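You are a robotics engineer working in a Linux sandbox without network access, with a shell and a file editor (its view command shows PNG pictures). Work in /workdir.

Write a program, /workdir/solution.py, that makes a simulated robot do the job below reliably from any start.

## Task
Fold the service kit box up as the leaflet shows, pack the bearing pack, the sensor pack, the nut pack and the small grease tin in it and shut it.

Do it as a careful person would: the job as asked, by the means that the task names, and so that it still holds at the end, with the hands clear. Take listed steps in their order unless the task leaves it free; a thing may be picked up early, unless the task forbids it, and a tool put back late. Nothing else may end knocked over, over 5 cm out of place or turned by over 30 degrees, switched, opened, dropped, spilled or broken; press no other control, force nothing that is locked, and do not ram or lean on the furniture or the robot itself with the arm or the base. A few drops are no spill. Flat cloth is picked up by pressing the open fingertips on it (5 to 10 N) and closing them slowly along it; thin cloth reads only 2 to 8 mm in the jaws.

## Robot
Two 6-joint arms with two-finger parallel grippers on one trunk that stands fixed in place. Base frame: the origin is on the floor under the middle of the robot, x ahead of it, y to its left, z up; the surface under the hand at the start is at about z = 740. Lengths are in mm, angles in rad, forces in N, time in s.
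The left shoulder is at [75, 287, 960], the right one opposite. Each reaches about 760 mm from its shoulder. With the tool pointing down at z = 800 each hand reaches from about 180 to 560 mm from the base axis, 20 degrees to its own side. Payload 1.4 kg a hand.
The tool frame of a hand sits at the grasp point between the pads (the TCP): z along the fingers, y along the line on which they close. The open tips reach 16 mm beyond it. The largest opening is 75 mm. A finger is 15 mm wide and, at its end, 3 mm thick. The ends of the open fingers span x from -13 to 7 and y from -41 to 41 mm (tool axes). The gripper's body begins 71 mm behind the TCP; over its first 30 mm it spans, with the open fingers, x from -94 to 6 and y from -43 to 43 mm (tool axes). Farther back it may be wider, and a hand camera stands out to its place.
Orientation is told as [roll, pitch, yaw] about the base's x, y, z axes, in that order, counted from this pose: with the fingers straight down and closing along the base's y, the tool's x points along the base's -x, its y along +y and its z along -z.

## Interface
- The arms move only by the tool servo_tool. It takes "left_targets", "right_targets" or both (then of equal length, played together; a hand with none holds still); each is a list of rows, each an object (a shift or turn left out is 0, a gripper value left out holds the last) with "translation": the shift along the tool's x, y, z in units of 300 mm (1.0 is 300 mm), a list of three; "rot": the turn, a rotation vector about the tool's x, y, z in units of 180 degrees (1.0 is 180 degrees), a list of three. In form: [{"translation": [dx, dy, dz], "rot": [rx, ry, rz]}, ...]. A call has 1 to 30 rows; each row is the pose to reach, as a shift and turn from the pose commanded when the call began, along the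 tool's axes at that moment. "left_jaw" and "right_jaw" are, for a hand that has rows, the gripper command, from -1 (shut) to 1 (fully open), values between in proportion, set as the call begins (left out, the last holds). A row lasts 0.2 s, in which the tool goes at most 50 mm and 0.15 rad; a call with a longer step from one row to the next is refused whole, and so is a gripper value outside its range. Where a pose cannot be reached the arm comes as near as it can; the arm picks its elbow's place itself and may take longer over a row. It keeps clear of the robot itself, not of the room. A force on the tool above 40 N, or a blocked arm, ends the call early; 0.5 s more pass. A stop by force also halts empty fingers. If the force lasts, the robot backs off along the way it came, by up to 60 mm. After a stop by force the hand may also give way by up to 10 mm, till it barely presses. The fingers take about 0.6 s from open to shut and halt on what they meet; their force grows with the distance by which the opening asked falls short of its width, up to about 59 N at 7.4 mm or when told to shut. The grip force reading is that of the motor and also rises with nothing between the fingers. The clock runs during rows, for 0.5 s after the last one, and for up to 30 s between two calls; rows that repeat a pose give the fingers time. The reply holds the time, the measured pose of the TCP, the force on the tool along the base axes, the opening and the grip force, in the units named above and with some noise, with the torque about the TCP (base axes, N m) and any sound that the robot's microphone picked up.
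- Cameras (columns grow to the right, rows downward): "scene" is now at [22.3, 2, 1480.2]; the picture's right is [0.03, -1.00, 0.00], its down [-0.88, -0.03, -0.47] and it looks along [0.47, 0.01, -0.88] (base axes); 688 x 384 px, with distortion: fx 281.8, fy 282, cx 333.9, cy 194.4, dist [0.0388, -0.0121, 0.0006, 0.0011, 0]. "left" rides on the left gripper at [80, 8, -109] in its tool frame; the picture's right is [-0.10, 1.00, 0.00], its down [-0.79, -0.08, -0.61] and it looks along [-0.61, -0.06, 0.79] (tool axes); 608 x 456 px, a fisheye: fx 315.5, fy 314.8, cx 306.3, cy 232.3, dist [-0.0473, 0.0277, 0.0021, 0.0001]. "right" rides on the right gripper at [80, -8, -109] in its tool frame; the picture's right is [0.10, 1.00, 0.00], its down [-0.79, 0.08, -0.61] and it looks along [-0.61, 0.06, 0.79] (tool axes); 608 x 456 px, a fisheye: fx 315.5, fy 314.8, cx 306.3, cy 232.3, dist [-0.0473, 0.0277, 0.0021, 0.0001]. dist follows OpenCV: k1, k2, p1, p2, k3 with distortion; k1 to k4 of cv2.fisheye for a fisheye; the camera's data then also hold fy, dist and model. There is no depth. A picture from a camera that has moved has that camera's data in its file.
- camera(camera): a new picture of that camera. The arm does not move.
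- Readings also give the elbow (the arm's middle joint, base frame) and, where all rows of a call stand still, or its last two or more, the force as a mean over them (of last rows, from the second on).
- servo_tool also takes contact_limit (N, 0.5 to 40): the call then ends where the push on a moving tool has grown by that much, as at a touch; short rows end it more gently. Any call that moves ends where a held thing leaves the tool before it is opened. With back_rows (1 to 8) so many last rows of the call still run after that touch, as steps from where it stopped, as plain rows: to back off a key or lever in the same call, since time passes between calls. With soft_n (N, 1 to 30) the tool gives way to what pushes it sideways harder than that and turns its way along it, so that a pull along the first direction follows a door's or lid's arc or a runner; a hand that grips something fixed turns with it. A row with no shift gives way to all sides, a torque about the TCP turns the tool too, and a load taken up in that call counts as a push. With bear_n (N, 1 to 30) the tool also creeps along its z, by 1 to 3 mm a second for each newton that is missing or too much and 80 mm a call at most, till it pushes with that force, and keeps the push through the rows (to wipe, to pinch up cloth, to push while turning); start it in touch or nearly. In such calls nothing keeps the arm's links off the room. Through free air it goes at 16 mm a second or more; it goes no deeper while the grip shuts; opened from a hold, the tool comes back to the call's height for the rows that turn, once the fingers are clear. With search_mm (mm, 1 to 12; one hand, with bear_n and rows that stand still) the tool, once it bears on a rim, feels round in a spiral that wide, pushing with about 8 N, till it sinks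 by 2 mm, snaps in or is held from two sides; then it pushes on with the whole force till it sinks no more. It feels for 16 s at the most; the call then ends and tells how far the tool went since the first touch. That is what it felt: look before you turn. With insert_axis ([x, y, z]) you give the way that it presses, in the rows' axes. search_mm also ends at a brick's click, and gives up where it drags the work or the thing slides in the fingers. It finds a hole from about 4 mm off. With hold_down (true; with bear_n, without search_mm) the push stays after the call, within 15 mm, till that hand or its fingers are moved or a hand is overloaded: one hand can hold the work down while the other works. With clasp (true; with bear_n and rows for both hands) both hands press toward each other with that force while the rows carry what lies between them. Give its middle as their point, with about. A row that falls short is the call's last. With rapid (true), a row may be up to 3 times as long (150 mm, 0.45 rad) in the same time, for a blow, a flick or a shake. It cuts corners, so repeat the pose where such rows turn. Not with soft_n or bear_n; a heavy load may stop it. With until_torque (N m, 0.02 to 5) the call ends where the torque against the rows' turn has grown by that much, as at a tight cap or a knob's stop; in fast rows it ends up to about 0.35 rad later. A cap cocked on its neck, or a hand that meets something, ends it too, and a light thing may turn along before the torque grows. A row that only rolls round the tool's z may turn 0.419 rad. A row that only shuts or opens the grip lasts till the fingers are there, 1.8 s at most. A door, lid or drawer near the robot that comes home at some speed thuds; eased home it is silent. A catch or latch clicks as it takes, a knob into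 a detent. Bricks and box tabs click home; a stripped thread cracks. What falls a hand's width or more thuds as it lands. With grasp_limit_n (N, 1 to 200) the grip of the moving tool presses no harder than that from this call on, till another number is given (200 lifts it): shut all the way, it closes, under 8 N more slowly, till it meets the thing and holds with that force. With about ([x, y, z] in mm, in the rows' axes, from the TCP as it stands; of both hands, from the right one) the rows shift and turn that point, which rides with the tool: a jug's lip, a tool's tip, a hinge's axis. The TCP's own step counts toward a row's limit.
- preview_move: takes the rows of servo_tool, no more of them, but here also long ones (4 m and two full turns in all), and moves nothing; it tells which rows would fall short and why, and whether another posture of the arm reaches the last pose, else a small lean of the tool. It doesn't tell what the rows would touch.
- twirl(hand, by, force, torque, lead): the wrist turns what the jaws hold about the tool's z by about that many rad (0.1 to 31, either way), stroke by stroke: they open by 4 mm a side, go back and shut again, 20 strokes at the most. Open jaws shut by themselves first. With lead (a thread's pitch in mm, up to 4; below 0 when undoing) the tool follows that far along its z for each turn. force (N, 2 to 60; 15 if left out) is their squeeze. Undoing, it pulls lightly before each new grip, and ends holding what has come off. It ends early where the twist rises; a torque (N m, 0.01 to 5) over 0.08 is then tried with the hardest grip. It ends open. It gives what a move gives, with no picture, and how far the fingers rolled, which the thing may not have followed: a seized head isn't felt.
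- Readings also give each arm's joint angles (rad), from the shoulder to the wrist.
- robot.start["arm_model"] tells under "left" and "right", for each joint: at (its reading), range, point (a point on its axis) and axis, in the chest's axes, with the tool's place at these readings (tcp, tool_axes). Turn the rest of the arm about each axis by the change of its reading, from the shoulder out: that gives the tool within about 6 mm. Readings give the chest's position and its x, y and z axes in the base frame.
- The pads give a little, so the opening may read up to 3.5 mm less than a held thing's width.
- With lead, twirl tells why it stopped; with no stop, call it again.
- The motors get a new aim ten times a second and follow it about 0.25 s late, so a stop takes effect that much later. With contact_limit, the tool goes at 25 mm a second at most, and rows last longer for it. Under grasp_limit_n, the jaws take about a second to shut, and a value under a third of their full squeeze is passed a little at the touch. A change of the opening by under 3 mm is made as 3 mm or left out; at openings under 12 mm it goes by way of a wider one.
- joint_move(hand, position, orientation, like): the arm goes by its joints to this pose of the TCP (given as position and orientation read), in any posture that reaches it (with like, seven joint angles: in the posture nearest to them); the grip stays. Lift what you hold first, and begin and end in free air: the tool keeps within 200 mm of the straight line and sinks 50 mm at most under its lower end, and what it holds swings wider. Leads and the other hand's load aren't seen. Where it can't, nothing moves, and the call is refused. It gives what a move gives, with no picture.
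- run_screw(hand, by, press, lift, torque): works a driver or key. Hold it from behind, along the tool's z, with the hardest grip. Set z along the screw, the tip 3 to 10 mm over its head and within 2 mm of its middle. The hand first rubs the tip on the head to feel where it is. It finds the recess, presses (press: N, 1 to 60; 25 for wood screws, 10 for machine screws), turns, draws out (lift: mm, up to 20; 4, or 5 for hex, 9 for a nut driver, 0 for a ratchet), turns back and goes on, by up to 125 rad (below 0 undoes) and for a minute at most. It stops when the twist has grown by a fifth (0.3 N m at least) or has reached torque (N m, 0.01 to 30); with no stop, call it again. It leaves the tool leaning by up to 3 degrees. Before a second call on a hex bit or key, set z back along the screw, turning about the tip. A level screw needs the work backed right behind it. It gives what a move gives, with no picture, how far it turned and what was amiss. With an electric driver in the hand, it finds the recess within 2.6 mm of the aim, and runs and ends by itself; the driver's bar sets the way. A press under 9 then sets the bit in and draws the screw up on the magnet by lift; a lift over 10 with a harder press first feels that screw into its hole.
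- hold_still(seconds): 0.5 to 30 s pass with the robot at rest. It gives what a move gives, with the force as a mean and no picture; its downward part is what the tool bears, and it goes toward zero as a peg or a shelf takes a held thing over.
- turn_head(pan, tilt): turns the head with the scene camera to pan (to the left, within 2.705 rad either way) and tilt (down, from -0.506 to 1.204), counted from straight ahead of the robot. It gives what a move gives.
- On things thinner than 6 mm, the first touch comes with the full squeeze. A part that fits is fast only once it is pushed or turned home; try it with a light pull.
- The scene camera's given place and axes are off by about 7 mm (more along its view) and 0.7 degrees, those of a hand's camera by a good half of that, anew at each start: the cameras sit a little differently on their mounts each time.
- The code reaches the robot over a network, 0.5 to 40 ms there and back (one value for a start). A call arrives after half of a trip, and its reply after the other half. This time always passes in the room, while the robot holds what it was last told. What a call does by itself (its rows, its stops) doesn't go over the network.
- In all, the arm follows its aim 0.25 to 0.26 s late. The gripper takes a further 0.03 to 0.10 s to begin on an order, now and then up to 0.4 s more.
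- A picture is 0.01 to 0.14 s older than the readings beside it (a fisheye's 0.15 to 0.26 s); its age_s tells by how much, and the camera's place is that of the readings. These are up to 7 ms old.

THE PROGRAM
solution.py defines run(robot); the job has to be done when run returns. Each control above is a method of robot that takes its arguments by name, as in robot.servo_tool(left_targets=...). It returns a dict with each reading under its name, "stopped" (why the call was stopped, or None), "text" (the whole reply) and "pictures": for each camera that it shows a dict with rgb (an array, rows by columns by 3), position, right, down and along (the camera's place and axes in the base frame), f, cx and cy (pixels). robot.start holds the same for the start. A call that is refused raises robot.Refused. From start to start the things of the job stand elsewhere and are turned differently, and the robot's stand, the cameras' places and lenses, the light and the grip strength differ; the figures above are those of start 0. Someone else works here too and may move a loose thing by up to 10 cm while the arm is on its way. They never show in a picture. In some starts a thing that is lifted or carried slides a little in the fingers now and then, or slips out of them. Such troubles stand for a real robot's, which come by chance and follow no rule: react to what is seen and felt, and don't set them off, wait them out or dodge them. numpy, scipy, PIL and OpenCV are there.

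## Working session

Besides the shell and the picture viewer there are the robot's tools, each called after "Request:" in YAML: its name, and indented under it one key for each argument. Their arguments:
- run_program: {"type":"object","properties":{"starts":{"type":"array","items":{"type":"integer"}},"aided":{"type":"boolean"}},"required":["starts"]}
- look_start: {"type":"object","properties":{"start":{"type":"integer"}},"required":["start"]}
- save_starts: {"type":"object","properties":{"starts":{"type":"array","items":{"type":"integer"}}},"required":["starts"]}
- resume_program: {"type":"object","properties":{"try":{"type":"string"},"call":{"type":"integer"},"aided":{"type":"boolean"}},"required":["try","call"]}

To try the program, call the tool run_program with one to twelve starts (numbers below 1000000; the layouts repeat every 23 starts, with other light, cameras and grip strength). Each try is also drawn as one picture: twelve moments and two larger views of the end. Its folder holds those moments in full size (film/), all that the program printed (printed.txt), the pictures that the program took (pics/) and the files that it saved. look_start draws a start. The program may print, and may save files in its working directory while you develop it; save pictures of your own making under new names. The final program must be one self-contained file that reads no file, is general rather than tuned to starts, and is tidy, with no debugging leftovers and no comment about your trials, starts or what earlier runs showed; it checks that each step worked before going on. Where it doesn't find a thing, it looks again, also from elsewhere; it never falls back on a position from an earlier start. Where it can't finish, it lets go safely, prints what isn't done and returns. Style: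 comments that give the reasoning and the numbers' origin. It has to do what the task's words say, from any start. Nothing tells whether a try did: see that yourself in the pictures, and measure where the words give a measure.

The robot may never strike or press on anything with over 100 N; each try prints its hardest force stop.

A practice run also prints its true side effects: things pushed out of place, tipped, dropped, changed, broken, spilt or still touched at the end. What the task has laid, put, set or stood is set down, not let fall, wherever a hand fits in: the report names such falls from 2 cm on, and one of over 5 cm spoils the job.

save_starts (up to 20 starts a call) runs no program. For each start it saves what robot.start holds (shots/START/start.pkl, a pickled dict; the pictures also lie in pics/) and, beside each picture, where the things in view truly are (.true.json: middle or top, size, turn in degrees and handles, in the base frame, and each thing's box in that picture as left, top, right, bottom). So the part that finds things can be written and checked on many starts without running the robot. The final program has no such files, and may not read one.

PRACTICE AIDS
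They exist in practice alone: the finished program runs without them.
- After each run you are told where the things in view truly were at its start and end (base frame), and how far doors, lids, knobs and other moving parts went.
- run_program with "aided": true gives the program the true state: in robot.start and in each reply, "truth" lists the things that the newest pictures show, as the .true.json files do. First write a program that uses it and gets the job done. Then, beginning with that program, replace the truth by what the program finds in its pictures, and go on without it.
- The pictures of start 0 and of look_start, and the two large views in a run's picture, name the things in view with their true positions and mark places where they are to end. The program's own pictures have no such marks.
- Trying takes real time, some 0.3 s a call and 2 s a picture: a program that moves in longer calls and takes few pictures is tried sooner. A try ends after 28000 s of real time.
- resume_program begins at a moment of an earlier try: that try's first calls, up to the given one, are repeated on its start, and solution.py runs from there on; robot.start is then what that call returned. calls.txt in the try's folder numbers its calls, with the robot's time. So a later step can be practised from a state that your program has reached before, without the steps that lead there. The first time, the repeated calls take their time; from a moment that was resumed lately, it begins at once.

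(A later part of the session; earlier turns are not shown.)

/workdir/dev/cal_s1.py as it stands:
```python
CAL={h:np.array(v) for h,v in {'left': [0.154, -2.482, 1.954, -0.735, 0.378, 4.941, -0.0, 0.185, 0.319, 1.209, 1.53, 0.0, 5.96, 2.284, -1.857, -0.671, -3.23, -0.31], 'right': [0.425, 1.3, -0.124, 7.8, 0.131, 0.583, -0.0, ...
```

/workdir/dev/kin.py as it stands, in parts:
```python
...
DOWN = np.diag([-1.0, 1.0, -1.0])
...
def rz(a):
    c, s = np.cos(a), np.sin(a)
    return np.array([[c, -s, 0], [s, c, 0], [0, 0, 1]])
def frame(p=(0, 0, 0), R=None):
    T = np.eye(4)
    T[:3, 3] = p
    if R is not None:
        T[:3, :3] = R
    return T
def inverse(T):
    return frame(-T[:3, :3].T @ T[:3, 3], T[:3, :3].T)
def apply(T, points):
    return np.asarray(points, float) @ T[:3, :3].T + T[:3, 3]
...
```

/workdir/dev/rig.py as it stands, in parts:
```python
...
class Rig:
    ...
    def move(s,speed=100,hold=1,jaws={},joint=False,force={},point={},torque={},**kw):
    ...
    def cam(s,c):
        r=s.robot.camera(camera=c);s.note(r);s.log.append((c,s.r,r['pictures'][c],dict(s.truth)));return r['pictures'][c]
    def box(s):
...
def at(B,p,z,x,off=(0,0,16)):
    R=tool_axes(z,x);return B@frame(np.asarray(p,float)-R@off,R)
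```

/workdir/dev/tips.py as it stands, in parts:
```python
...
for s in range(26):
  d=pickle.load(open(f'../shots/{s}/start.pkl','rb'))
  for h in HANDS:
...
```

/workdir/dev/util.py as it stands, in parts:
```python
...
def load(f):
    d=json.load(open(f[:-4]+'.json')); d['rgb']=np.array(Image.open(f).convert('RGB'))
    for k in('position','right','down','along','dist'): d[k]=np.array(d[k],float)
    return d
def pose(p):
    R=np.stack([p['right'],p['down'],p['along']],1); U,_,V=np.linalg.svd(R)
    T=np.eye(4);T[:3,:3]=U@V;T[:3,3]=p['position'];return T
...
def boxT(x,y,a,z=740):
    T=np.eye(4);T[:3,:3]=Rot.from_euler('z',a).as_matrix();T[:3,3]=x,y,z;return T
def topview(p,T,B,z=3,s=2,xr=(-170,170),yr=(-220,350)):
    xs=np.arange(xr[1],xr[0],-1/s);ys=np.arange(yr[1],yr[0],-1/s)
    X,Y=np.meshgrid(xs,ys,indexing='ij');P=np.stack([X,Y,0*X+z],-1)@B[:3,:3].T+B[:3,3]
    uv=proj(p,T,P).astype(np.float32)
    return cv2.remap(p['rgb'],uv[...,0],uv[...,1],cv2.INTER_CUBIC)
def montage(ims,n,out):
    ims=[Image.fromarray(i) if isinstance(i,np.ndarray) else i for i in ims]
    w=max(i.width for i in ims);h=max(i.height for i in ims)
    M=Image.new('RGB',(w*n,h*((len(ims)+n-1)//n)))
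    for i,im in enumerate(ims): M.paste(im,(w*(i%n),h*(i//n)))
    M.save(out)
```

Request:
resume_program:
  try: "021_start1"
  call: 18
  aided: true

```text
start 1: the program ran to its end; ended at 291 s after 26 calls; force stops 0; side effects: kit box is still touched; picture: runs/026_start1/film.png
truly, at the start (base frame, mm): service kit box middle [389.0, 69.0, 741.0], turned -3.0 degrees; bearing pack middle [422.0, -259.0, 749.0], turned 171.0 degrees; service kit box inside top [389.0, 71.0, 743.0], turned -3.0 degrees; sensor pack middle [522.0, -142.0, 749.0], turned 13.0 degrees; nut pack middle [259.0, -225.0, 749.0], turned 166.0 degrees; small grease tin middle [281.0, -153.0, 749.0], turned -7.0 degrees; service kit box left side middle [272.0, 75.0, 741.0], turned to 0.0 degrees (shut 90.0, open 0.0); service kit box left front ear middle [267.0, -28.0, 741.0], turned to -0.0 degrees (shut 90.0, open 0.0); service kit box left back ear middle [277.0, 176.0, 741.0], turned to 0.0 degrees (shut 90.0, open 0.0); service kit box front wall middle [384.0, -33.0, 741.0], turned to -0.0 degrees (shut 90.0, open 0.0); service kit box wall top middle [383.0, -62.0, 741.0], turned to -0.0 degrees (shut 90.0, open 0.0); service kit box back wall middle [394.0, 171.0, 741.0], turned to -0.0 degrees (shut 90.0, open 0.0); service kit box inner wall middle [382.0, -90.0, 741.0], turned to -0.0 degrees (shut 90.0, open 0.0); service kit box left lid wing middle [292.0, 276.0, 741.0], turned to 0.0 degrees (shut 90.0, open 0.0); service kit box right side middle [506.0, 64.0, 741.0], turned to 0.0 degrees (shut 90.0, open 0.0); service kit box right front ear middle [501.0, -39.0, 741.0], turned to -0.0 degrees (shut 90.0, open 0.0)
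truly, at the end (base frame, mm): service kit box middle [409.0, 68.0, 741.0], turned -2.0 degrees; bearing pack middle [422.0, -259.0, 749.0], turned 171.0 degrees; service kit box inside top [409.0, 70.0, 743.0], turned -2.0 degrees; sensor pack middle [522.0, -142.0, 749.0], turned 13.0 degrees; nut pack middle [259.0, -225.0, 749.0], turned 166.0 degrees; small grease tin middle [281.0, -153.0, 749.0], turned -7.0 degrees; service kit box left side middle [314.0, 72.0, 767.0], turned to 82.2 degrees (shut 90.0, open 0.0); service kit box front wall middle [405.0, -34.0, 742.0], turned to 0.0 degrees (shut 90.0, open 0.0); service kit box left back ear middle [314.0, 174.0, 766.0], turned to -8.5 degrees (shut 90.0, open 0.0); service kit box wall top middle [404.0, -63.0, 742.0], turned to -0.0 degrees (shut 90.0, open 0.0); service kit box right front ear middle [522.0, -38.0, 742.0], turned to -0.0 degrees (shut 90.0, open 0.0); service kit box right side middle [526.0, 64.0, 742.0], turned to 0.0 degrees (shut 90.0, open 0.0); service kit box inner wall middle [403.0, -91.0, 742.0], turned to -0.0 degrees (shut 90.0, open 0.0); service kit box left front ear middle [306.0, -30.0, 766.0], turned to -8.5 degrees (shut 90.0, open 0.0); service kit box back wall middle [413.0, 171.0, 741.0], turned to 0.0 degrees (shut 90.0, open 0.0); service kit box left lid wing middle [310.0, 275.0, 742.0], turned to 0.0 degrees (shut 90.0, open 0.0)
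truly, parts that move: service kit box left side turns from 90 (shut) to 0 (open) degrees: 0 at the start, 0 to 144.9 on the way, 82.2 at the end; service kit box left front ear turns from 90 (shut) to 0 (open) degrees: -0 at the start, -22.5 to -0 on the way, -8.5 at the end; service kit box left back ear turns from 90 (shut) to 0 (open) degrees: 0 at the start, -22.5 to 0 on the way, -8.5 at the end; service kit box front wall turns from 90 (shut) to 0 (open) degrees: -0 at the start, -0 to -0 on the way, 0 at the end; service kit box wall top turns from 90 (shut) to 0 (open) degrees: -0 at the start, -0 to -0 on the way, -0 at the end; service kit box back wall turns from 90 (shut) to 0 (open) degrees: -0 at the start, -0 to -0 on the way, 0 at the end; service kit box inner wall turns from 90 (shut) to 0 (open) degrees: -0 at the start, -0 to -0 on the way, -0 at the end; service kit box left lid wing turns from 90 (shut) to 0 (open) degrees: 0 at the start, 0 to 0 on the way, 0 at the end
{'name': 'service kit box', 'centre': [409.0, 69.0, 742.0], 'size': [183.0, 153.0, 3.0], 'yaw': -2.0, 'tilt': 0, 'foot_top_z': [740.0, 743.0]}
hold t=47.9 box [409.0, 69.0, 741.0] -2.0 0 | ls=23 | r tip [ 26.  -48.   -1.3] lag [3.9 2.8 4.2] F [ 1.6  2.2 18.8] w 0.0
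arc125 side 117.7 [409.0, 69.0, 741.0] [-76.1  29.   37.3] F [-3.7  0.2  2.6]
rel side 59.7 [409.0, 69.0, 741.0] [-127.8   29.4   27.5] F [-0.   0.3  0.3]
arc125 side 121.2 [409.0, 69.0, 741.0] [-74.7  30.5  34.6] F [-4.  -0.1  2.9]
rel side 63.5 [409.0, 69.0, 741.0] [-127.5   30.7   27.3] F [ 0.6 -0.1  0.1]
arc125 side 120.0 [409.0, 69.0, 741.0] [-75.1  31.   35.1] F [-3.3  1.4  1.2]
held 10 side 120.0 [409.0, 69.0, 741.0] [-75.1  31.   35.1] F [-3.4  1.2  1.9]
rel side 70.2 [409.0, 69.0, 741.0] [-126.    30.9   28.8] F [ 1.4  0.3 -0.2]
arc125 side 123.5 [409.0, 69.0, 741.0] [-73.5  30.6  33.9] F [-3.5  1.1  1.2]
held 30 side 123.5 [409.0, 69.0, 741.0] [-73.5  30.6  34. ] F [-3.1 -0.5  2.2]
rel side 73.1 [409.0, 69.0, 741.0] [-127.7   30.7   28. ] F [ 0.3 -0.9 -0.1]
arc125 side 124.5 [409.0, 69.0, 741.0] [-72.2  30.6  34.6] F [-4.9  0.6  2. ]
held 90 side 124.4 [409.0, 68.0, 741.0] [-72.1  30.6  34.6] F [-2.9  0.3  2.5]
rel side 73.7 [409.0, 68.0, 741.0] [-126.2   29.8   26.9] F [ 0.9 -1.   0.2]
arc150 side 137.6 [409.0, 68.0, 741.0] [-64.3  29.7  29.7] F [-3.6  0.7  6.8]
rel side 77.9 [409.0, 68.0, 741.0] [-126.7   30.2   29.2] F [ 0.5 -0.4  0.7]
arc170 side 144.9 [409.0, 68.0, 741.0] [-61.2  29.2  25.3] F [-3.2  2.2 14.8]
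rel side 82.2 [409.0, 68.0, 741.0] [-126.7   30.6   29.1] F [0.6 0.2 0.1]
wait side 82.2 [409.0, 68.0, 741.0] [-126.7   30.6   29.1] F [ 0.6 -1.6 -0.1]
wait side 82.2 [409.0, 68.0, 741.0] [-126.8   30.6   29.1] F [1.  0.2 0.5]
```

```bash
cd /workdir/dev; python - <<'E'
import json,glob,numpy as np
tp=json.load(open('../truth_pose.json'))
for s in range(23):
    T={}
    for f in glob.glob(f'../shots/{s}/pics/*.true.json'):
        for t in json.load(open(f))['things']: T[t['name']]=t
    o=f'{s:2d} box {tp[s][0]:.0f},{tp[s][1]:.0f},{np.degrees(tp[s][2]):.0f} |'
    for n in('bearing pack','sensor pack','nut pack','small grease tin'):
        if n in T: c=T[n]['centre'];o+=f' {c[0]:.0f},{c[1]:.0f}({np.hypot(c[0]-60,c[1]+300):.0f})'
        else: o+=' ?'
    if 'leaflet' in T: o+=f" | leaf {T['leaflet']['centre'][:2]} {T['leaflet']['yaw']} {T['leaflet']['size']}"
    o+=' '+str([k for k in T if 'service' not in k and 'pack' not in k and k not in('leaflet','small grease tin')])
    print(o)
E
cat ../summ.py | head -30
```

```text
 0 box 415,151,14 | 307,-151(288) 399,-339(341) 581,-71(569) 476,-195(429) []
 1 box 389,69,-3 | 422,-259(364) 522,-142(488) 259,-225(213) 281,-153(265) []
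 2 box 472,182,-32 | 637,-164(593) 464,-260(406) 406,-94(403) 497,-92(484) []
 3 box 486,263,-24 | 651,-109(621) 559,-204(508) 579,-5(597) 674,45(704) []
 4 box 428,188,13 | 408,-57(424) 380,-208(333) 541,-155(502) 259,4(363) []
 5 box 427,171,-10 | 500,-257(442) 410,-100(403) 575,-89(557) 340,-281(281) []
 6 box 352,119,-23 | 320,-295(260) 506,-277(447) 530,-92(514) 407,-209(359) []
 7 box 471,299,151 | 414,-43(437) 543,-199(493) 719,-43(707) 559,-50(558) []
 8 box 390,287,15 | 553,-95(534) 418,27(485) 289,-71(324) 235,88(426) []
 9 box 445,126,10 | 375,-242(320) 473,-209(423) 573,-173(528) 635,-318(575) []
10 box 504,282,2 | 522,-9(546) 513,-180(469) 393,-145(367) 435,-71(439) []
11 box 329,133,5 | 429,-118(411) 558,-38(563) 518,-277(459) 265,-197(229) []
12 box 426,206,10 | 314,-142(299) 428,-252(371) 494,-110(474) 303,-262(246) []
13 box 494,169,6 | 600,-197(550) 499,-220(446) 595,-112(567) 395,-93(394) []
14 box 474,154,19 | 577,-271(518) 519,-126(491) 617,-90(595) 349,-180(313) []
15 box 555,146,37 | 614,-122(582) 524,-108(502) 429,-121(410) 369,-261(311) []
16 box 425,211,-14 | 505,-7(533) 410,-41(435) 402,-110(391) 707,-70(687) []
17 box 366,372,33 | 405,-175(367) 287,-4(373) 381,75(494) 296,-136(287) []
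18 box 402,145,-36 | 445,-81(443) 310,-74(337) 347,-147(325) 538,-173(495) []
19 box 447,259,3 | 364,-80(375) 301,28(407) 527,-42(534) 389,-230(336) []
20 box 485,268,32 | 404,-221(353) 617,-125(584) 374,8(440) 528,-126(499) []
21 box 475,178,24 | 467,-138(438) 393,-57(412) 622,-143(584) 400,-294(340) []
22 box 494,104,33 | 453,-120(432) 399,-337(341) 404,-210(356) 276,-286(216) []
import json,glob,pickle,numpy as np
from PIL import Image
for s in range(26):
    T={}
    for c in ['scene','left','right']:
        try:
            for t in json.load(open(f'shots/{s}/pics/000_{c}.true.json'))['things']: T[t['name']]=t
        except Exception as e: pass
    if not T: continue
    d=pickle.load(open(f'shots/{s}/start.pkl','rb'))
    b=T['service kit box']
    print(s,'box',b['centre'],b['size'],b['yaw'],T.get('service kit box inside',{}).get('size'), 'lid',T.get('service kit box lid',{}).get('centre'), d['left_position'],d['right_position'],d['head pan, tilt'])
    print('    ',[(k[:6],t['centre'][:2],t['size'],t['yaw']) for k,t in T.items() if not k.startswith('service')])
ims=[Image.open(f'shots/{s}/pics/000_scene.png').crop((120,0,560,300)) for s in range(20)]
M=Image.new('RGB',(440*4,300*5))
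for i,im in enumerate(ims): M.paste(im,(440*(i%4),300*(i//4)))
M.save('pics/m0.png')
```

```bash
cd /workdir/dev; python - <<'E'
from util import *
ims=[]
for s in range(23):
    p=pickle.load(open(f'../shots/{s}/start.pkl','rb'))['pictures']['scene']
    im=topview(p,pose(p),np.eye(4)@boxT(0,0,0),z=2,s=.25,xr=(100,900),yr=(-560,740)).copy()
    for x in (200,400,600): cv2.line(im,(0,(900-x)//4),(8,(900-x)//4),(255,0,255))
    cv2.line(im,(185,190),(185,200),(255,0,255));cv2.putText(im,str(s),(3,15),0,.5,(255,0,0),2)
    ims.append(im)
montage(ims,5,'../pics/a.png')
E
```

```text
(no output)
```

View /workdir/pics/a.png

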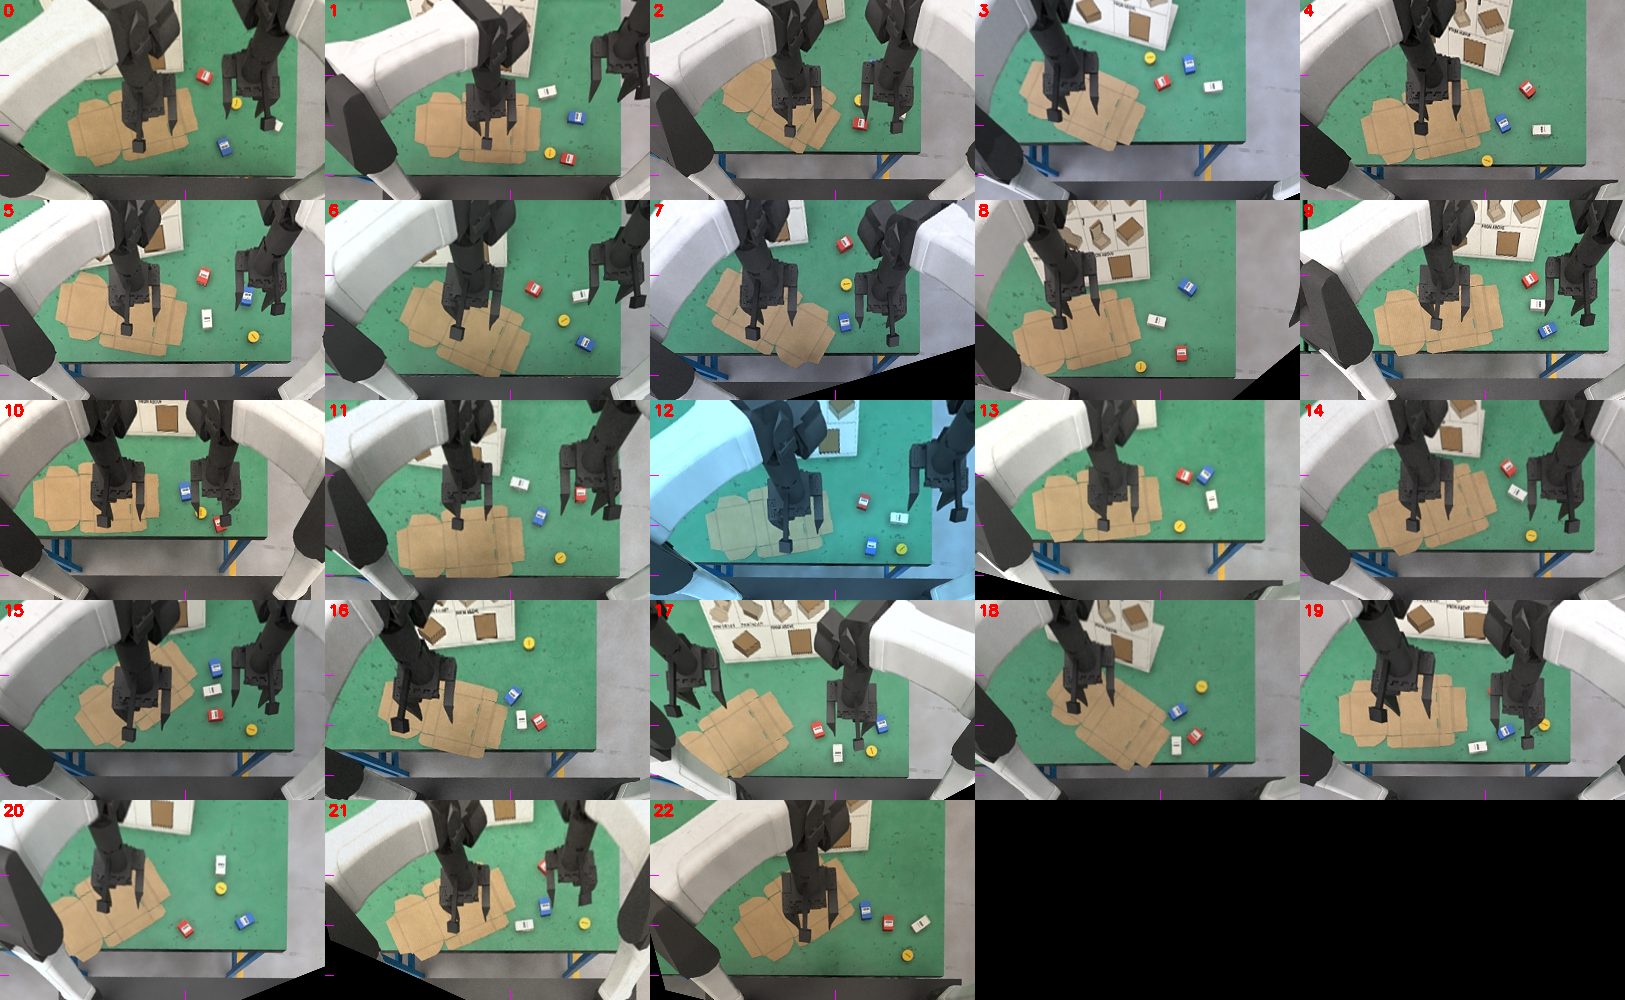

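```bash
cd /workdir/dev; cat > exp.py <<'E'
def run(robot):
    g=Rig(robot,CAL)
    B=frame((389,69,740),rz(np.radians(-2.7)));V=lambda *v:B[:3,:3]@v
    P=lambda x,y,z,a=0:at(B,(x,y,z),(0,0,-1),rz(a)@(-1,1,0))
    def sh(t):
        T=inverse(B)@g.pose('left');b=g.truth['service kit box'];print(t,b['centre'][:2],b['yaw'],apply(T,(0,0,16)),'F',B[:3,:3].T@g.r['left_contact_force'],g.r['left_torque'][2])
    g.move(left=P(0,60,40),right=frame((300,-300,950),DOWN),joint=True,speed=150);g.cam('left')
    y=60
    for F,d in ((5,1),(10,-1),(20,1)):
        g.move(left=P(0,y,8));g.move(left=P(0,y,3),force=dict(left=V(0,0,-F)));sh('press')
        for mu in (.3,.45,.6,.75,.9):
            y+=d*10
            g.move(left=P(0,y,3),force=dict(left=V(0,d*mu*F,-F)),speed=20);sh(f'{F} {mu}')
        y=apply(inverse(B)@g.pose('left'),(0,0,16))[1]
        g.move(left=P(0,y,3),force=dict(left=V(0,0,-F)),hold=8);g.move(left=P(0,y,30),hold=8);g.cam('left')
    a=0
    g.move(left=P(0,y,8));g.move(left=P(0,y,3),force=dict(left=V(0,0,-10)));sh('press')
    for i in range(3):
        a+=.15;g.move(left=P(0,y,3,a),force=dict(left=V(0,0,-10)),speed=40);sh(f'turn {a}')
    g.move(left=P(0,y,30,a),hold=8);g.cam('left');sh('up')
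E
cat kin.py body.py rig.py cal_s1.py exp.py > ../solution.py
```

```text
(no output)
```

Request:
run_program:
  starts: [1]
  aided: true

```text
start 1: the program ran to its end; ended at 59 s after 39 calls; force stops 0; side effects: none; picture: runs/027_start1/film.png
truly, at the start (base frame, mm): service kit box middle [389.0, 69.0, 741.0], turned -3.0 degrees; bearing pack middle [422.0, -259.0, 749.0], turned 171.0 degrees; service kit box inside top [389.0, 71.0, 743.0], turned -3.0 degrees; sensor pack middle [522.0, -142.0, 749.0], turned 13.0 degrees; nut pack middle [259.0, -225.0, 749.0], turned 166.0 degrees; small grease tin middle [281.0, -153.0, 749.0], turned -7.0 degrees; service kit box left side middle [272.0, 75.0, 741.0], turned to 0.0 degrees (shut 90.0, open 0.0); service kit box left front ear middle [267.0, -28.0, 741.0], turned to -0.0 degrees (shut 90.0, open 0.0); service kit box left back ear middle [277.0, 176.0, 741.0], turned to 0.0 degrees (shut 90.0, open 0.0); service kit box front wall middle [384.0, -33.0, 741.0], turned to -0.0 degrees (shut 90.0, open 0.0); service kit box wall top middle [383.0, -62.0, 741.0], turned to -0.0 degrees (shut 90.0, open 0.0); service kit box back wall middle [394.0, 171.0, 741.0], turned to -0.0 degrees (shut 90.0, open 0.0); service kit box inner wall middle [382.0, -90.0, 741.0], turned to -0.0 degrees (shut 90.0, open 0.0); service kit box left lid wing middle [292.0, 276.0, 741.0], turned to 0.0 degrees (shut 90.0, open 0.0); service kit box right side middle [506.0, 64.0, 741.0], turned to 0.0 degrees (shut 90.0, open 0.0); service kit box right front ear middle [501.0, -39.0, 741.0], turned to -0.0 degrees (shut 90.0, open 0.0)
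truly, at the end (base frame, mm): service kit box middle [390.0, 78.0, 742.0], turned -3.0 degrees; bearing pack middle [422.0, -259.0, 749.0], turned 171.0 degrees; service kit box inside top [390.0, 80.0, 743.0], turned -3.0 degrees; sensor pack middle [522.0, -142.0, 749.0], turned 13.0 degrees; nut pack middle [259.0, -225.0, 749.0], turned 166.0 degrees; small grease tin middle [281.0, -153.0, 749.0], turned -7.0 degrees; service kit box back wall middle [395.0, 180.0, 742.0], turned to -0.0 degrees (shut 90.0, open 0.0); service kit box lid middle [401.0, 277.0, 741.0], turned to 0.0 degrees (shut 90.0, open 0.0); service kit box left back ear middle [278.0, 186.0, 742.0], turned to 0.0 degrees (shut 90.0, open 0.0); service kit box right back ear middle [512.0, 173.0, 742.0], turned to 0.0 degrees (shut 90.0, open 0.0); service kit box left lid wing middle [294.0, 286.0, 742.0], turned to 0.1 degrees (shut 90.0, open 0.0); service kit box right lid wing middle [507.0, 274.0, 742.0], turned to 0.1 degrees (shut 90.0, open 0.0); service kit box left side middle [273.0, 84.0, 742.0], turned to 0.0 degrees (shut 90.0, open 0.0); service kit box right side middle [507.0, 72.0, 742.0], turned to 0.0 degrees (shut 90.0, open 0.0); service kit box lid flap middle [406.0, 369.0, 742.0], turned to 0.0 degrees (shut 90.0, open 0.0); service kit box front wall middle [384.0, -24.0, 742.0], turned to -0.0 degrees (shut 90.0, open 0.0)
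truly, parts that move: service kit box left side turns from 90 (shut) to 0 (open) degrees: 0 at the start, 0 to 0 on the way, 0 at the end; service kit box left front ear turns from 90 (shut) to 0 (open) degrees: -0 at the start, -0 to -0 on the way, -0 at the end; service kit box left back ear turns from 90 (shut) to 0 (open) degrees: 0 at the start, 0 to 0 on the way, 0 at the end; service kit box front wall turns from 90 (shut) to 0 (open) degrees: -0 at the start, -0 to -0 on the way, -0 at the end; service kit box wall top turns from 90 (shut) to 0 (open) degrees: -0 at the start, -0 to -0 on the way, 0 at the end; service kit box back wall turns from 90 (shut) to 0 (open) degrees: -0 at the start, -0 to -0 on the way, -0 at the end; service kit box inner wall turns from 90 (shut) to 0 (open) degrees: -0 at the start, -0 to -0 on the way, -0 at the end; service kit box left lid wing turns from 90 (shut) to 0 (open) degrees: 0 at the start, 0 to 0.1 on the way, 0.1 at the end
press [389.0, 69.0] -3.0 [-0.4 60.   2.8] F [-0.2 -1.4  8.1] -0.01
5 0.3 [389.0, 70.0] -3.0 [ 0.3 64.7  3.5] F [-0.3 -3.7  5.9] -0.06
5 0.45 [389.0, 71.0] -3.0 [ 1.9 75.8  3.5] F [ 1.8 -5.   3.5] -0.12
5 0.6 [389.0, 72.0] -3.0 [ 1.2 88.7  3.3] F [ 1.2 -3.5  4.4] 0.1
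5 0.75 [389.0, 73.0] -3.0 [  1.1 102.3   3.2] F [ 0.1 -3.7  4.8] 0.13
5 0.9 [389.0, 74.0] -3.0 [  1.  116.9   3.8] F [-0.6 -4.1  5.2] 0.09
press [389.0, 74.0] -3.0 [ -0.8 117.9   2.2] F [-0.9 -0.5 10.8] -0.01
10 0.3 [389.0, 74.0] -3.0 [ -1.2 113.9   2.6] F [0.5 5.3 9. ] -0.1
10 0.45 [389.0, 72.0] -3.0 [ -3.2 103.6   2.3] F [0.2 6.8 8.5] -0.07
10 0.6 [389.0, 70.0] -3.0 [-3.8 89.9  2.6] F [-0.7  6.6  8.7] 0.02
10 0.75 [389.0, 68.0] -3.0 [-2.5 73.5  2.4] F [-1.6  5.8  8. ] 0.2
10 0.9 [389.0, 65.0] -3.0 [-0.4 57.1  2.8] F [-1.4  5.5 10.1] 0.19
press [389.0, 65.0] -3.0 [-3.7 56.8  0.9] F [-0.7  0.1 21.1] -0.02
20 0.3 [389.0, 65.0] -3.0 [-2.6 62.8  1.4] F [-3.1 -9.8 16.7] -0.05
20 0.45 [389.0, 66.0] -3.0 [-4.  71.4  0.5] F [ -0.9 -10.9  19. ] -0.11
20 0.6 [390.0, 71.0] -3.0 [-1.3 91.2  0.9] F [  1.7 -11.4  18.5] 0.17
20 0.75 [390.0, 74.0] -3.0 [ -2.8 110.2   0.9] F [  2.1 -11.6  17.3] 0.35
20 0.9 [390.0, 76.0] -3.0 [ -5.4 129.9   1.7] F [  2.4 -10.9  16.3] 0.36
press [390.0, 78.0] -3.0 [ -2.6 133.4   2.3] F [-1.2 -0.9 11.6] -0.05
turn 0.15 [390.0, 78.0] -3.0 [ -3.  132.9   2.6] F [-0.7  2.2  8.2] -0.1
turn 0.3 [390.0, 78.0] -3.0 [ -3.7 132.2   2.6] F [-1.3  0.2  8.4] -0.22
turn 0.44999999999999996 [390.0, 78.0] -3.0 [ -6.5 132.4   2.5] F [-1.9  1.   8.2] -0.17
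up [390.0, 78.0] -3.0 [  0.8 130.2  31.4] F [-0.8 -0.8 -1.7] -0.03
```

```bash
mkdir -p /workdir/src; cd /workdir/src; cat > a_geom.py <<'E'
import numpy as np
import cv2
from scipy.spatial.transform import Rotation

HANDS = ("left", "right")
OTHER = {"left": "right", "right": "left"}
TABLE = 740.0                      # height of the table top, from the task
UP = np.array([0.0, 0.0, 1.0])


class Trouble(Exception):
    """A step cannot be done or did not work."""


# ---------------------------------------------------------------- frames
# Poses are 4 x 4 matrices; lengths are in mm, and angles in the job's steps are in degrees.

def unit(v):
    v = np.asarray(v, float)
    return v / np.linalg.norm(v)


def rotation(vector):
    return cv2.Rodrigues(np.asarray(vector, float))[0]


def rotvec(R):
    return Rotation.from_matrix(R).as_rotvec()


def rx(a):
    c, s = np.cos(a), np.sin(a)
    return np.array([[1, 0, 0], [0, c, -s], [0, s, c]])


def ry(a):
    c, s = np.cos(a), np.sin(a)
    return np.array([[c, 0, s], [0, 1, 0], [-s, 0, c]])


def rz(a):
    c, s = np.cos(a), np.sin(a)
    return np.array([[c, -s, 0], [s, c, 0], [0, 0, 1]])


def sin(degrees):
    return np.sin(np.radians(degrees))


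def cos(degrees):
    return np.cos(np.radians(degrees))


def frame(p=(0, 0, 0), R=None):
    T = np.eye(4)
    T[:3, 3] = p
    if R is not None:
        T[:3, :3] = R
    return T


def inverse(T):
    return frame(-T[:3, :3].T @ T[:3, 3], T[:3, :3].T)


def apply(T, points):
    return np.asarray(points, float) @ T[:3, :3].T + T[:3, 3]


def turn(T, vectors):
    return np.asarray(vectors, float) @ T[:3, :3].T


def separation(A, B):
    """Distance (mm) and angle (rad) between two poses."""
    trace = np.sum(A[:3, :3] * B[:3, :3])
    return np.linalg.norm(A[:3, 3] - B[:3, 3]), np.arccos(np.clip((trace - 1) / 2, -1, 1))


def blend(A, B, s, about=(0, 0, 0)):
    """The pose at the fraction s from A to B; the point `about` of the tool goes straight."""
    R = A[:3, :3] @ rotation(s * rotvec(A[:3, :3].T @ B[:3, :3]))
    return frame((1 - s) * apply(A, about) + s * apply(B, about) - R @ about, R)


def axes(z, x):
    """The rotation whose z is given and whose x is as near to the given one as can be."""
    z = unit(z)
    x = unit(np.asarray(x, float) - z * np.dot(x, z))
    return np.stack([x, np.cross(z, x), z], 1)


def raised(T, height):
    return frame((0, 0, height)) @ T


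def on_table(x, y, yaw):
    return frame((x, y, TABLE), rz(yaw))


# ---------------------------------------------------------------- the arms
# Link lengths and joint ranges are those of robot.start["arm_model"], without its locked third joint.

DOWN = np.diag([-1.0, 1.0, -1.0])
SIGN = {"left": -1.0, "right": 1.0}
Q_LOW = np.array([-2.583, -1.536, 0.035, -1.536, 0.035, -2.059])
Q_HIGH = np.array([3.019, 2.059, 3.054, 1.536, 3.107, 2.059])
TOOL = np.array([[0.0, 0, 1], [0, 1, 0], [-1, 0, 0]])
TIP = 16.0                         # the fingertips reach this far beyond the TCP


def shoulder(hand):
    return np.array([60, -300 * SIGN[hand], 960.0])


def links(hand, q):
    s = SIGN[hand]
    T1 = frame(shoulder(hand), rz(s * q[0]))
    T2 = T1 @ frame((20, 0, 0), ry(q[1]))
    T3 = T2 @ frame((0, 0, 264), ry(q[2] - np.pi / 2))
    T4 = T3 @ frame((245, 0, 60), ry(q[3]))
    T5 = T4 @ frame((73.9, 0, 0), rz(-s * (q[4] - np.pi / 2)))
    T6 = T5 @ frame((0, 0, 0), rx(s * q[5]))
    return T1, T2, T3, T4, T5, T6, T6 @ frame((166.4, 0, -44), TOOL)


def forward(hand, q):
    return links(hand, q)[-1]


def solve(hand, T):
    """Joint angles for a tool pose, and the room left to the nearest limit (below 0: out of reach)."""
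    s = SIGN[hand]
    R = T[:3, :3]
    w = T[:3, 3] - 166.4 * R[:, 2] - 44 * R[:, 0] - shoulder(hand)
    pan = np.arctan2(w[1], w[0])
    M = rz(-pan) @ R @ TOOL.T
    swing = np.arcsin(np.clip(M[1, 0], -1, 1))
    pitch = np.arctan2(-M[2, 0], M[0, 0])
    roll = np.arctan2(-M[1, 2], M[1, 1])
    r, z = np.hypot(w[0], w[1]) - 20 - 73.9 * np.cos(pitch), w[2] + 73.9 * np.sin(pitch)
    forearm, span = np.hypot(245, 60), np.hypot(r, z)
    bend = np.arccos(np.clip((span ** 2 - 264 ** 2 - forearm ** 2) / (2 * 264 * forearm), -1, 1))
    lift = np.arctan2(r, z) - np.arctan2(forearm * np.sin(bend), 264 + forearm * np.cos(bend))
    elbow = bend + np.arctan2(60, 245)
    wrist = (pitch - lift - elbow + 1.5 * np.pi) % (2 * np.pi) - np.pi
    q = np.array([s * pan, lift, elbow, wrist, np.pi / 2 - s * swing, s * roll])
    return q, min((q - Q_LOW).min(), (Q_HIGH - q).min(), (264 + forearm - 5 - span) / 100)


def joint_axes(hand, L):
    s = SIGN[hand]
    return np.array([s * L[0][:3, 2], L[1][:3, 1], L[2][:3, 1], L[3][:3, 1], -s * L[4][:3, 2], s * L[5][:3, 0]])


def joint_torques(hand, q, force, point):
    """Torques (N m) with which the joints exert this force at a point of the tool."""
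    L = links(hand, q)
    arms = apply(L[6], point) - np.array([T[:3, 3] for T in L[:6]])
    return np.cross(joint_axes(hand, L), arms) @ force / 1000


def gravity_torques(hand, q):
    """Rough torques of the arm's own weight; only their pattern matters, their scale is fitted."""
    L = links(hand, q)
    A = joint_axes(hand, L)
    torques, moment, total = np.zeros(6), np.zeros(3), 0.0
    for j, centre, mass in ((5, (70, 0, 0), 0.9), (4, (0, 0, 0), 0.0), (3, (40, 0, 0), 0.5),
                            (2, (120, 0, 50), 1.0), (1, (0, 0, 130), 1.2)):
        moment = moment + mass * apply(L[j], centre)
        total += mass
        lever = moment - total * L[j][:3, 3]
        torques[j] = 9.81e-3 * (A[j, 1] * lever[0] - A[j, 0] * lever[1])
    return torques


def nudge(x):
    """A small motion: mm, and turns as mm at a lever of 200 mm."""
    return frame(x[:3], rotation(np.asarray(x[3:6]) / 200))


def true_pose(hand, q, errors):
    """Where the tool is when the motors read q. errors: joint offsets, sag, and the shoulder's misplacement."""
    S = frame(shoulder(hand))
    bent = q + (errors[:6] + gravity_torques(hand, q) * errors[6:12]) / 100
    return S @ nudge(errors[12:18]) @ inverse(S) @ forward(hand, bent)


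def read_pose(reply, hand):
    return frame(reply[hand + "_position"], Rotation.from_euler("xyz", reply[hand + "_orientation"]).as_matrix() @ DOWN)


# ---------------------------------------------------------------- the arms' bulk, as balls (x, y, z, radius)

def string(a, b, radius, count):
    return [(*p, radius) for p in np.linspace(a, b, count)]


def finger_balls():
    """One finger with its pad at y = 0: a wedge, measured in the hand cameras' pictures."""
    balls = []
    for z, thick, back in ((14.5, 3, -6), (7, 4, -12), (0, 5.3, -18), (-8, 7, -23), (-16, 9, -29), (-28, 14.5, -37),
                           (-42, 20, -47), (-56, 25, -66)):
        r = thick / 2
        balls += string((6 - r, r, z), (back + r, r, z), r, 3 if z > 5 else 4)
    return np.array(balls)


FINGER = finger_balls()
WRIST = np.array(string((0, -12, 0), (0, 12, 0), 33, 2) + string((20, 0, 30), (74, 0, 58), 31, 3))
FOREARM = np.array(string((0, 0, 0), (50, 0, 55), 42, 3) + string((80, 0, 60), (235, 0, 60), 33, 7))
UPPER_ARM = np.array(string((0, 0, 40), (0, 0, 240), 42, 6))
_hand_balls = {}


def hand_balls(hand, opening):
    """Fingers first, then the gripper's body, its motor and the camera on its stalk."""
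    key = hand, round(opening)
    if key not in _hand_balls:
        finger = FINGER + (0, key[1] / 2, 0, 0)
        half, y = max(50, key[1] / 2 + 28) - 12, -8 * SIGN[hand]
        rest = [b for x in (-82, -57, -31, -5) for b in string((x, -half, -76), (x, half, -76), 12.5, 6)]
        rest += string((-44, 0, -105), (-44, 0, -180), 31, 4)
        rest += string((-10, y, -112), (65, y, -114), 10, 5) + [(88, y, -119, 24)]
        _hand_balls[key] = np.vstack([finger, finger * (1, -1, 1, 1), rest])
    return _hand_balls[key]


def place_balls(T, balls):
    return np.column_stack([apply(T, balls[:, :3]), balls[:, 3]])


def arm_balls(hand, q, opening, tool=None):
    L = links(hand, q)
    return np.vstack([place_balls(L[6] if tool is None else tool, hand_balls(hand, opening)),
                      place_balls(L[3], WRIST), place_balls(L[2], FOREARM), place_balls(L[1], UPPER_ARM)])


def ball_gap(A, B):
    a, b = A[:, :3], B[:, :3]
    squares = (a * a).sum(1)[:, None] + (b * b).sum(1) - 2 * a @ b.T
    return (np.sqrt(np.maximum(squares, 0)) - A[:, 3, None] - B[:, 3]).min()


def trunk_gap(balls):
    """Gap to the plate that the arms stand on: it ends at x = 168, between z = 873 and 893."""
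    balls = balls[:-len(UPPER_ARM)]
    d = np.column_stack([balls[:, 0] - 168, abs(balls[:, 2] - 883) - 10])
    return (np.linalg.norm(np.maximum(d, 0), axis=1) + np.minimum(d.max(1), 0) - balls[:, 3]).min()
E
cat > b_box.py <<'E'


# ---------------------------------------------------------------- the box
# The blank, measured in pictures of it. Its frame: origin under the middle of the floor, y toward the lid.
# Names end in + or - for the two halves. Each panel: parent, a point of its crease, the way it runs
# from the crease when flat, and its convex outline.

CARD = 3.0


def blank():
    def both(*half):
        return list(half) + [(-x, y) for x, y in half[::-1]]

    panels = {
        "floor": (None, (0, 0), (1, 0), both((91.5, -76.6), (91.5, 76.7))),
        "front": ("floor", (0, -76.6), (0, -1), both((92, -127.55), (92, -76.6))),
        "top": ("front", (0, -127.55), (0, -1), both((89, -134.4), (90, -127.55))),
        "inner": ("top", (0, -134.4), (0, -1), both((86.5, -182.7), (89, -134.4))),
        "back": ("floor", (0, 76.7), (0, 1), both((91, 76.7), (91, 127.4))),
        "lid": ("back", (0, 127.4), (0, 1), both((87, 127.4), (87, 270.4))),
        "flap": ("lid", (0, 270.4), (0, 1), both((82, 270.4), (70, 313.4))),
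    }
    for end, s in (("+", 1), ("-", -1)):
        def half(*points):
            return [(s * x, y) for x, y in points[::s]]

        panels["side" + end] = ("floor", (s * 91.5, 0), (s, 0),
                                half((91.5, -73.2), (142.9, -73.2), (142.9, 73.2), (91.5, 73.2)))
        panels["front ear" + end] = ("side" + end, (s * 117, -73.2), (0, -1),
                                     half((93.5, -131.8), (131.5, -131.8), (141, -112), (141, -73.2), (93.5, -73.2)))
        panels["back ear" + end] = ("side" + end, (s * 117, 73.2), (0, 1),
                                    half((93.5, 73.2), (141, 73.2), (141, 112), (131.5, 131.8), (93.5, 131.8)))
        panels["wing" + end] = ("lid", (s * 87, 199), (s, 0),
                                half((87, 134), (100.5, 139.5), (114, 153), (123, 168), (129.6, 182), (129.6, 248),
                                     (87, 264.3)))
    return panels


class Panel:
    def __init__(self, parent, point, way, outline):
        self.parent = parent
        # The crease's frame: x along the flat panel, z toward the inside of the box; folding turns x toward z.
        self.crease = frame((*point, CARD / 2), axes(UP, (*way, 0)))
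        self.outline = np.array(outline, float)
        sides = np.roll(self.outline, -1, 0) - self.outline
        self.normals = sides[:, ::-1] * (1, -1) / np.linalg.norm(sides, axis=1)[:, None]
        self.offsets = (self.normals * self.outline).sum(1)
        self.length = ((self.outline - point) @ way).max()


PANELS = {name: Panel(*data) for name, data in blank().items()}
CREASES = [name for name in PANELS if name != "floor"]


def panel_frames(base, angles):
    """For each panel, the motion that takes its points in the flat blank to their place."""
    frames = {"floor": base}
    for name in CREASES:
        panel = PANELS[name]
        fold = frame(R=ry(-np.radians(angles[name])))
        frames[name] = frames[panel.parent] @ panel.crease @ fold @ inverse(panel.crease)
    return frames


class Shape:
    """The box in one pose and state of folding."""

    def __init__(self, base, angles):
        self.base, self.angles = base, dict(angles)
        self.frames = panel_frames(base, angles)
        self.backward = {name: inverse(T) for name, T in self.frames.items()}

    def but(self, base=None, **angles):
        return Shape(self.base if base is None else base, {**self.angles, **angles})

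    def crease(self, name, along=0.0):
        panel = PANELS[name]
        return self.frames[panel.parent] @ panel.crease @ frame((0, along, 0))

    def corners(self, name):
        outline = PANELS[name].outline
        return apply(self.frames[name], np.column_stack([outline, np.full(len(outline), CARD / 2)]))

    def gap(self, balls, skip=()):
        least = np.inf
        for name, panel in PANELS.items():
            if name not in skip:
                p = apply(self.backward[name], balls[:, :3])
                beside = np.maximum((p[:, :2] @ panel.normals.T - panel.offsets).max(1), 0)
                least = min(least, (np.hypot(beside, p[:, 2] - CARD / 2) - balls[:, 3]).min() - CARD / 2)
        return least
E
cat > c_arms.py <<'E'


# ---------------------------------------------------------------- moving the arms
# The joints are springs with friction. To exert a force, the aim is set off by the joints' give under it,
# and to get where it is told, each joint is aimed beyond its goal by the play that friction leaves.

STIFFNESS = np.array([80, 80, 80, 10, 10, 10.0])               # N m / rad, from lag against force readings
PLAY = np.array([0.004, 0.009, 0.008, 0.006, 0.004, 0.006])     # rad, from lag in free air
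ROW_TIME = 0.2


class Key:
    """A pose of a hand, with the force that it is to exert at a point of the tool."""

    def __init__(self, pose, force=(0, 0, 0), point=(0, 0, TIP)):
        self.pose, self.force, self.point = pose, np.asarray(force, float), np.asarray(point, float)

    def pushing(self, force):
        return Key(self.pose, force, self.point)

    def shifted(self, shift):
        return Key(frame(shift) @ self.pose, (0, 0, 0), self.point)


def key_at(base, place, R, point=(0, 0, TIP), force=(0, 0, 0)):
    """The key that has a point of the tool at a place; place, R and force are in the frame `base`."""
    return Key(base @ frame(np.asarray(place, float) - R @ point, R), turn(base, force), point)


class Arms:
    def __init__(self, robot, errors):
        self.robot, self.errors, self.reply = robot, errors, robot.start
        self.command, self.goal, self.give, self.play, self.key = {}, {}, {}, {}, {}
        self.jaw = {hand: self.opening(hand) for hand in HANDS}
        for hand in HANDS:
            self.restart(hand)

    def restart(self, hand):
        """Go on from where the hand stands, as the robot does after a call that ended early."""
        self.command[hand] = read_pose(self.reply, hand)
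        self.goal[hand], self.give[hand], self.play[hand] = self.joints(hand), np.zeros(6), np.zeros(6)
        self.key[hand] = Key(self.pose(hand))

    def joints(self, hand):
        return solve(hand, read_pose(self.reply, hand))[0]

    def pose(self, hand):
        return true_pose(hand, self.joints(hand), self.errors(hand))

    def opening(self, hand):
        return self.reply[hand + "_opening"]

    def joints_for(self, hand, pose):
        """Motor angles that truly bring the tool to this pose, and the room to their limits."""
        told = pose
        for _ in range(3):
            told = told @ inverse(true_pose(hand, solve(hand, told)[0], self.errors(hand))) @ pose
        return solve(hand, told)

    def move(self, speed=80, spin=40, jaws=None, grip=None, rest=1, **paths):
        """Lead hands through lists of keys, in step, at so many mm and degrees a second."""
        paths = {hand: [self.key[hand]] + (keys if isinstance(keys, list) else [keys]) for hand, keys in paths.items()}
        rows = {hand: [] for hand in paths}
        for i in range(max(len(keys) for keys in paths.values()) - 1):
            legs = {hand: (keys[min(i, len(keys) - 1)], keys[min(i + 1, len(keys) - 1)]) for hand, keys in paths.items()}
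            count = 1
            for a, b in legs.values():
                way = np.linalg.norm(apply(a.pose, b.point) - apply(b.pose, b.point))
                angle = np.degrees(separation(a.pose, b.pose)[1])
                # Forces change by 4 N a row at most, so that nothing is struck.
                count = max(count, way / (speed * ROW_TIME), angle / (spin * ROW_TIME), np.linalg.norm(a.force - b.force) / 4)
            for hand, (a, b) in legs.items():
                for s in np.linspace(0, 1, int(np.ceil(count)) + 1)[1:]:
                    q, room = self.joints_for(hand, blend(a.pose, b.pose, s, b.point))
                    if room < 0:
                        raise Trouble(f"a pose is out of the {hand} arm's reach")
                    torques = (1 - s) * joint_torques(hand, q, a.force, a.point) + s * joint_torques(hand, q, b.force, b.point)
                    rows[hand].append((q, torques / STIFFNESS))
        for hand, keys in paths.items():
            self.key[hand] = keys[-1]
        return self.play_rows(rows, jaws, grip, rest)

    def move_joints(self, hand, path, jaws=None):
        """Go through free air along a line of joint angles."""
        rows = []
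        for a, b in zip([self.goal[hand]] + path[:-1], path):
            count = int(max(abs(b - a).max() / 0.1, separation(forward(hand, a), forward(hand, b))[0] / 32)) + 1
            rows += [(a + (b - a) * s, np.zeros(6)) for s in np.linspace(0, 1, count + 1)[1:]]
        self.key[hand] = Key(true_pose(hand, path[-1], self.errors(hand)))
        return self.play_rows({hand: rows}, jaws, None, 1)

    def play_rows(self, rows, jaws, grip, rest):
        """Send rows of (joint angles, give); True if they ran to their end."""
        aims = {hand: [self.command[hand]] for hand in rows}
        for hand, steps in rows.items():
            for q, give in steps + steps[-1:] * rest:
                self.play[hand] = np.clip(self.play[hand] + 3 * (q - self.goal[hand]), -PLAY, PLAY)
                self.goal[hand], self.give[hand] = q, give
                aims[hand].append(forward(hand, np.clip(q + self.play[hand] + give, Q_LOW + 0.005, Q_HIGH - 0.005)))
        # A row may be 50 mm and 0.15 rad long.
        fine = {hand: [] for hand in rows}
        for i in range(len(aims[hand]) - 1):
            gaps = np.max([separation(poses[i], poses[i + 1]) for poses in aims.values()], 0)
            for s in np.linspace(0, 1, int(max(gaps / (48, 0.145))) + 2)[1:]:
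                for hand, poses in aims.items():
                    fine[hand].append(blend(poses[i], poses[i + 1], s))
        extras = {} if grip is None else {"grasp_limit_n": grip}
        for hand, opening in (jaws or {}).items():
            extras[hand + "_jaw"], self.jaw[hand] = min(opening / 37.5 - 1, 1.0), opening
        for first in range(0, len(fine[hand]), 30):
            for hand, poses in fine.items():
                steps = [inverse(self.command[hand]) @ T for T in poses[first:first + 30]]
                extras[hand + "_targets"] = [{"translation": (T[:3, 3] / 300).tolist(), "rot": (rotvec(T[:3, :3]) / np.pi).tolist()}
                                             for T in steps]
                self.command[hand] = poses[first:first + 30][-1]
            self.reply = self.robot.servo_tool(**extras)
            extras = {}
            if self.reply["stopped"] or any("reach" in name for name in self.reply):
                print("STOP", self.reply["stopped"], [self.reply[k] for k in self.reply if "reach" in k])  # DEV
                for hand in rows:
                    self.restart(hand)
                return False
        return True

    def wait(self, seconds):
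        self.reply = self.robot.hold_still(seconds=seconds)
E
```

```text
(no output)
```

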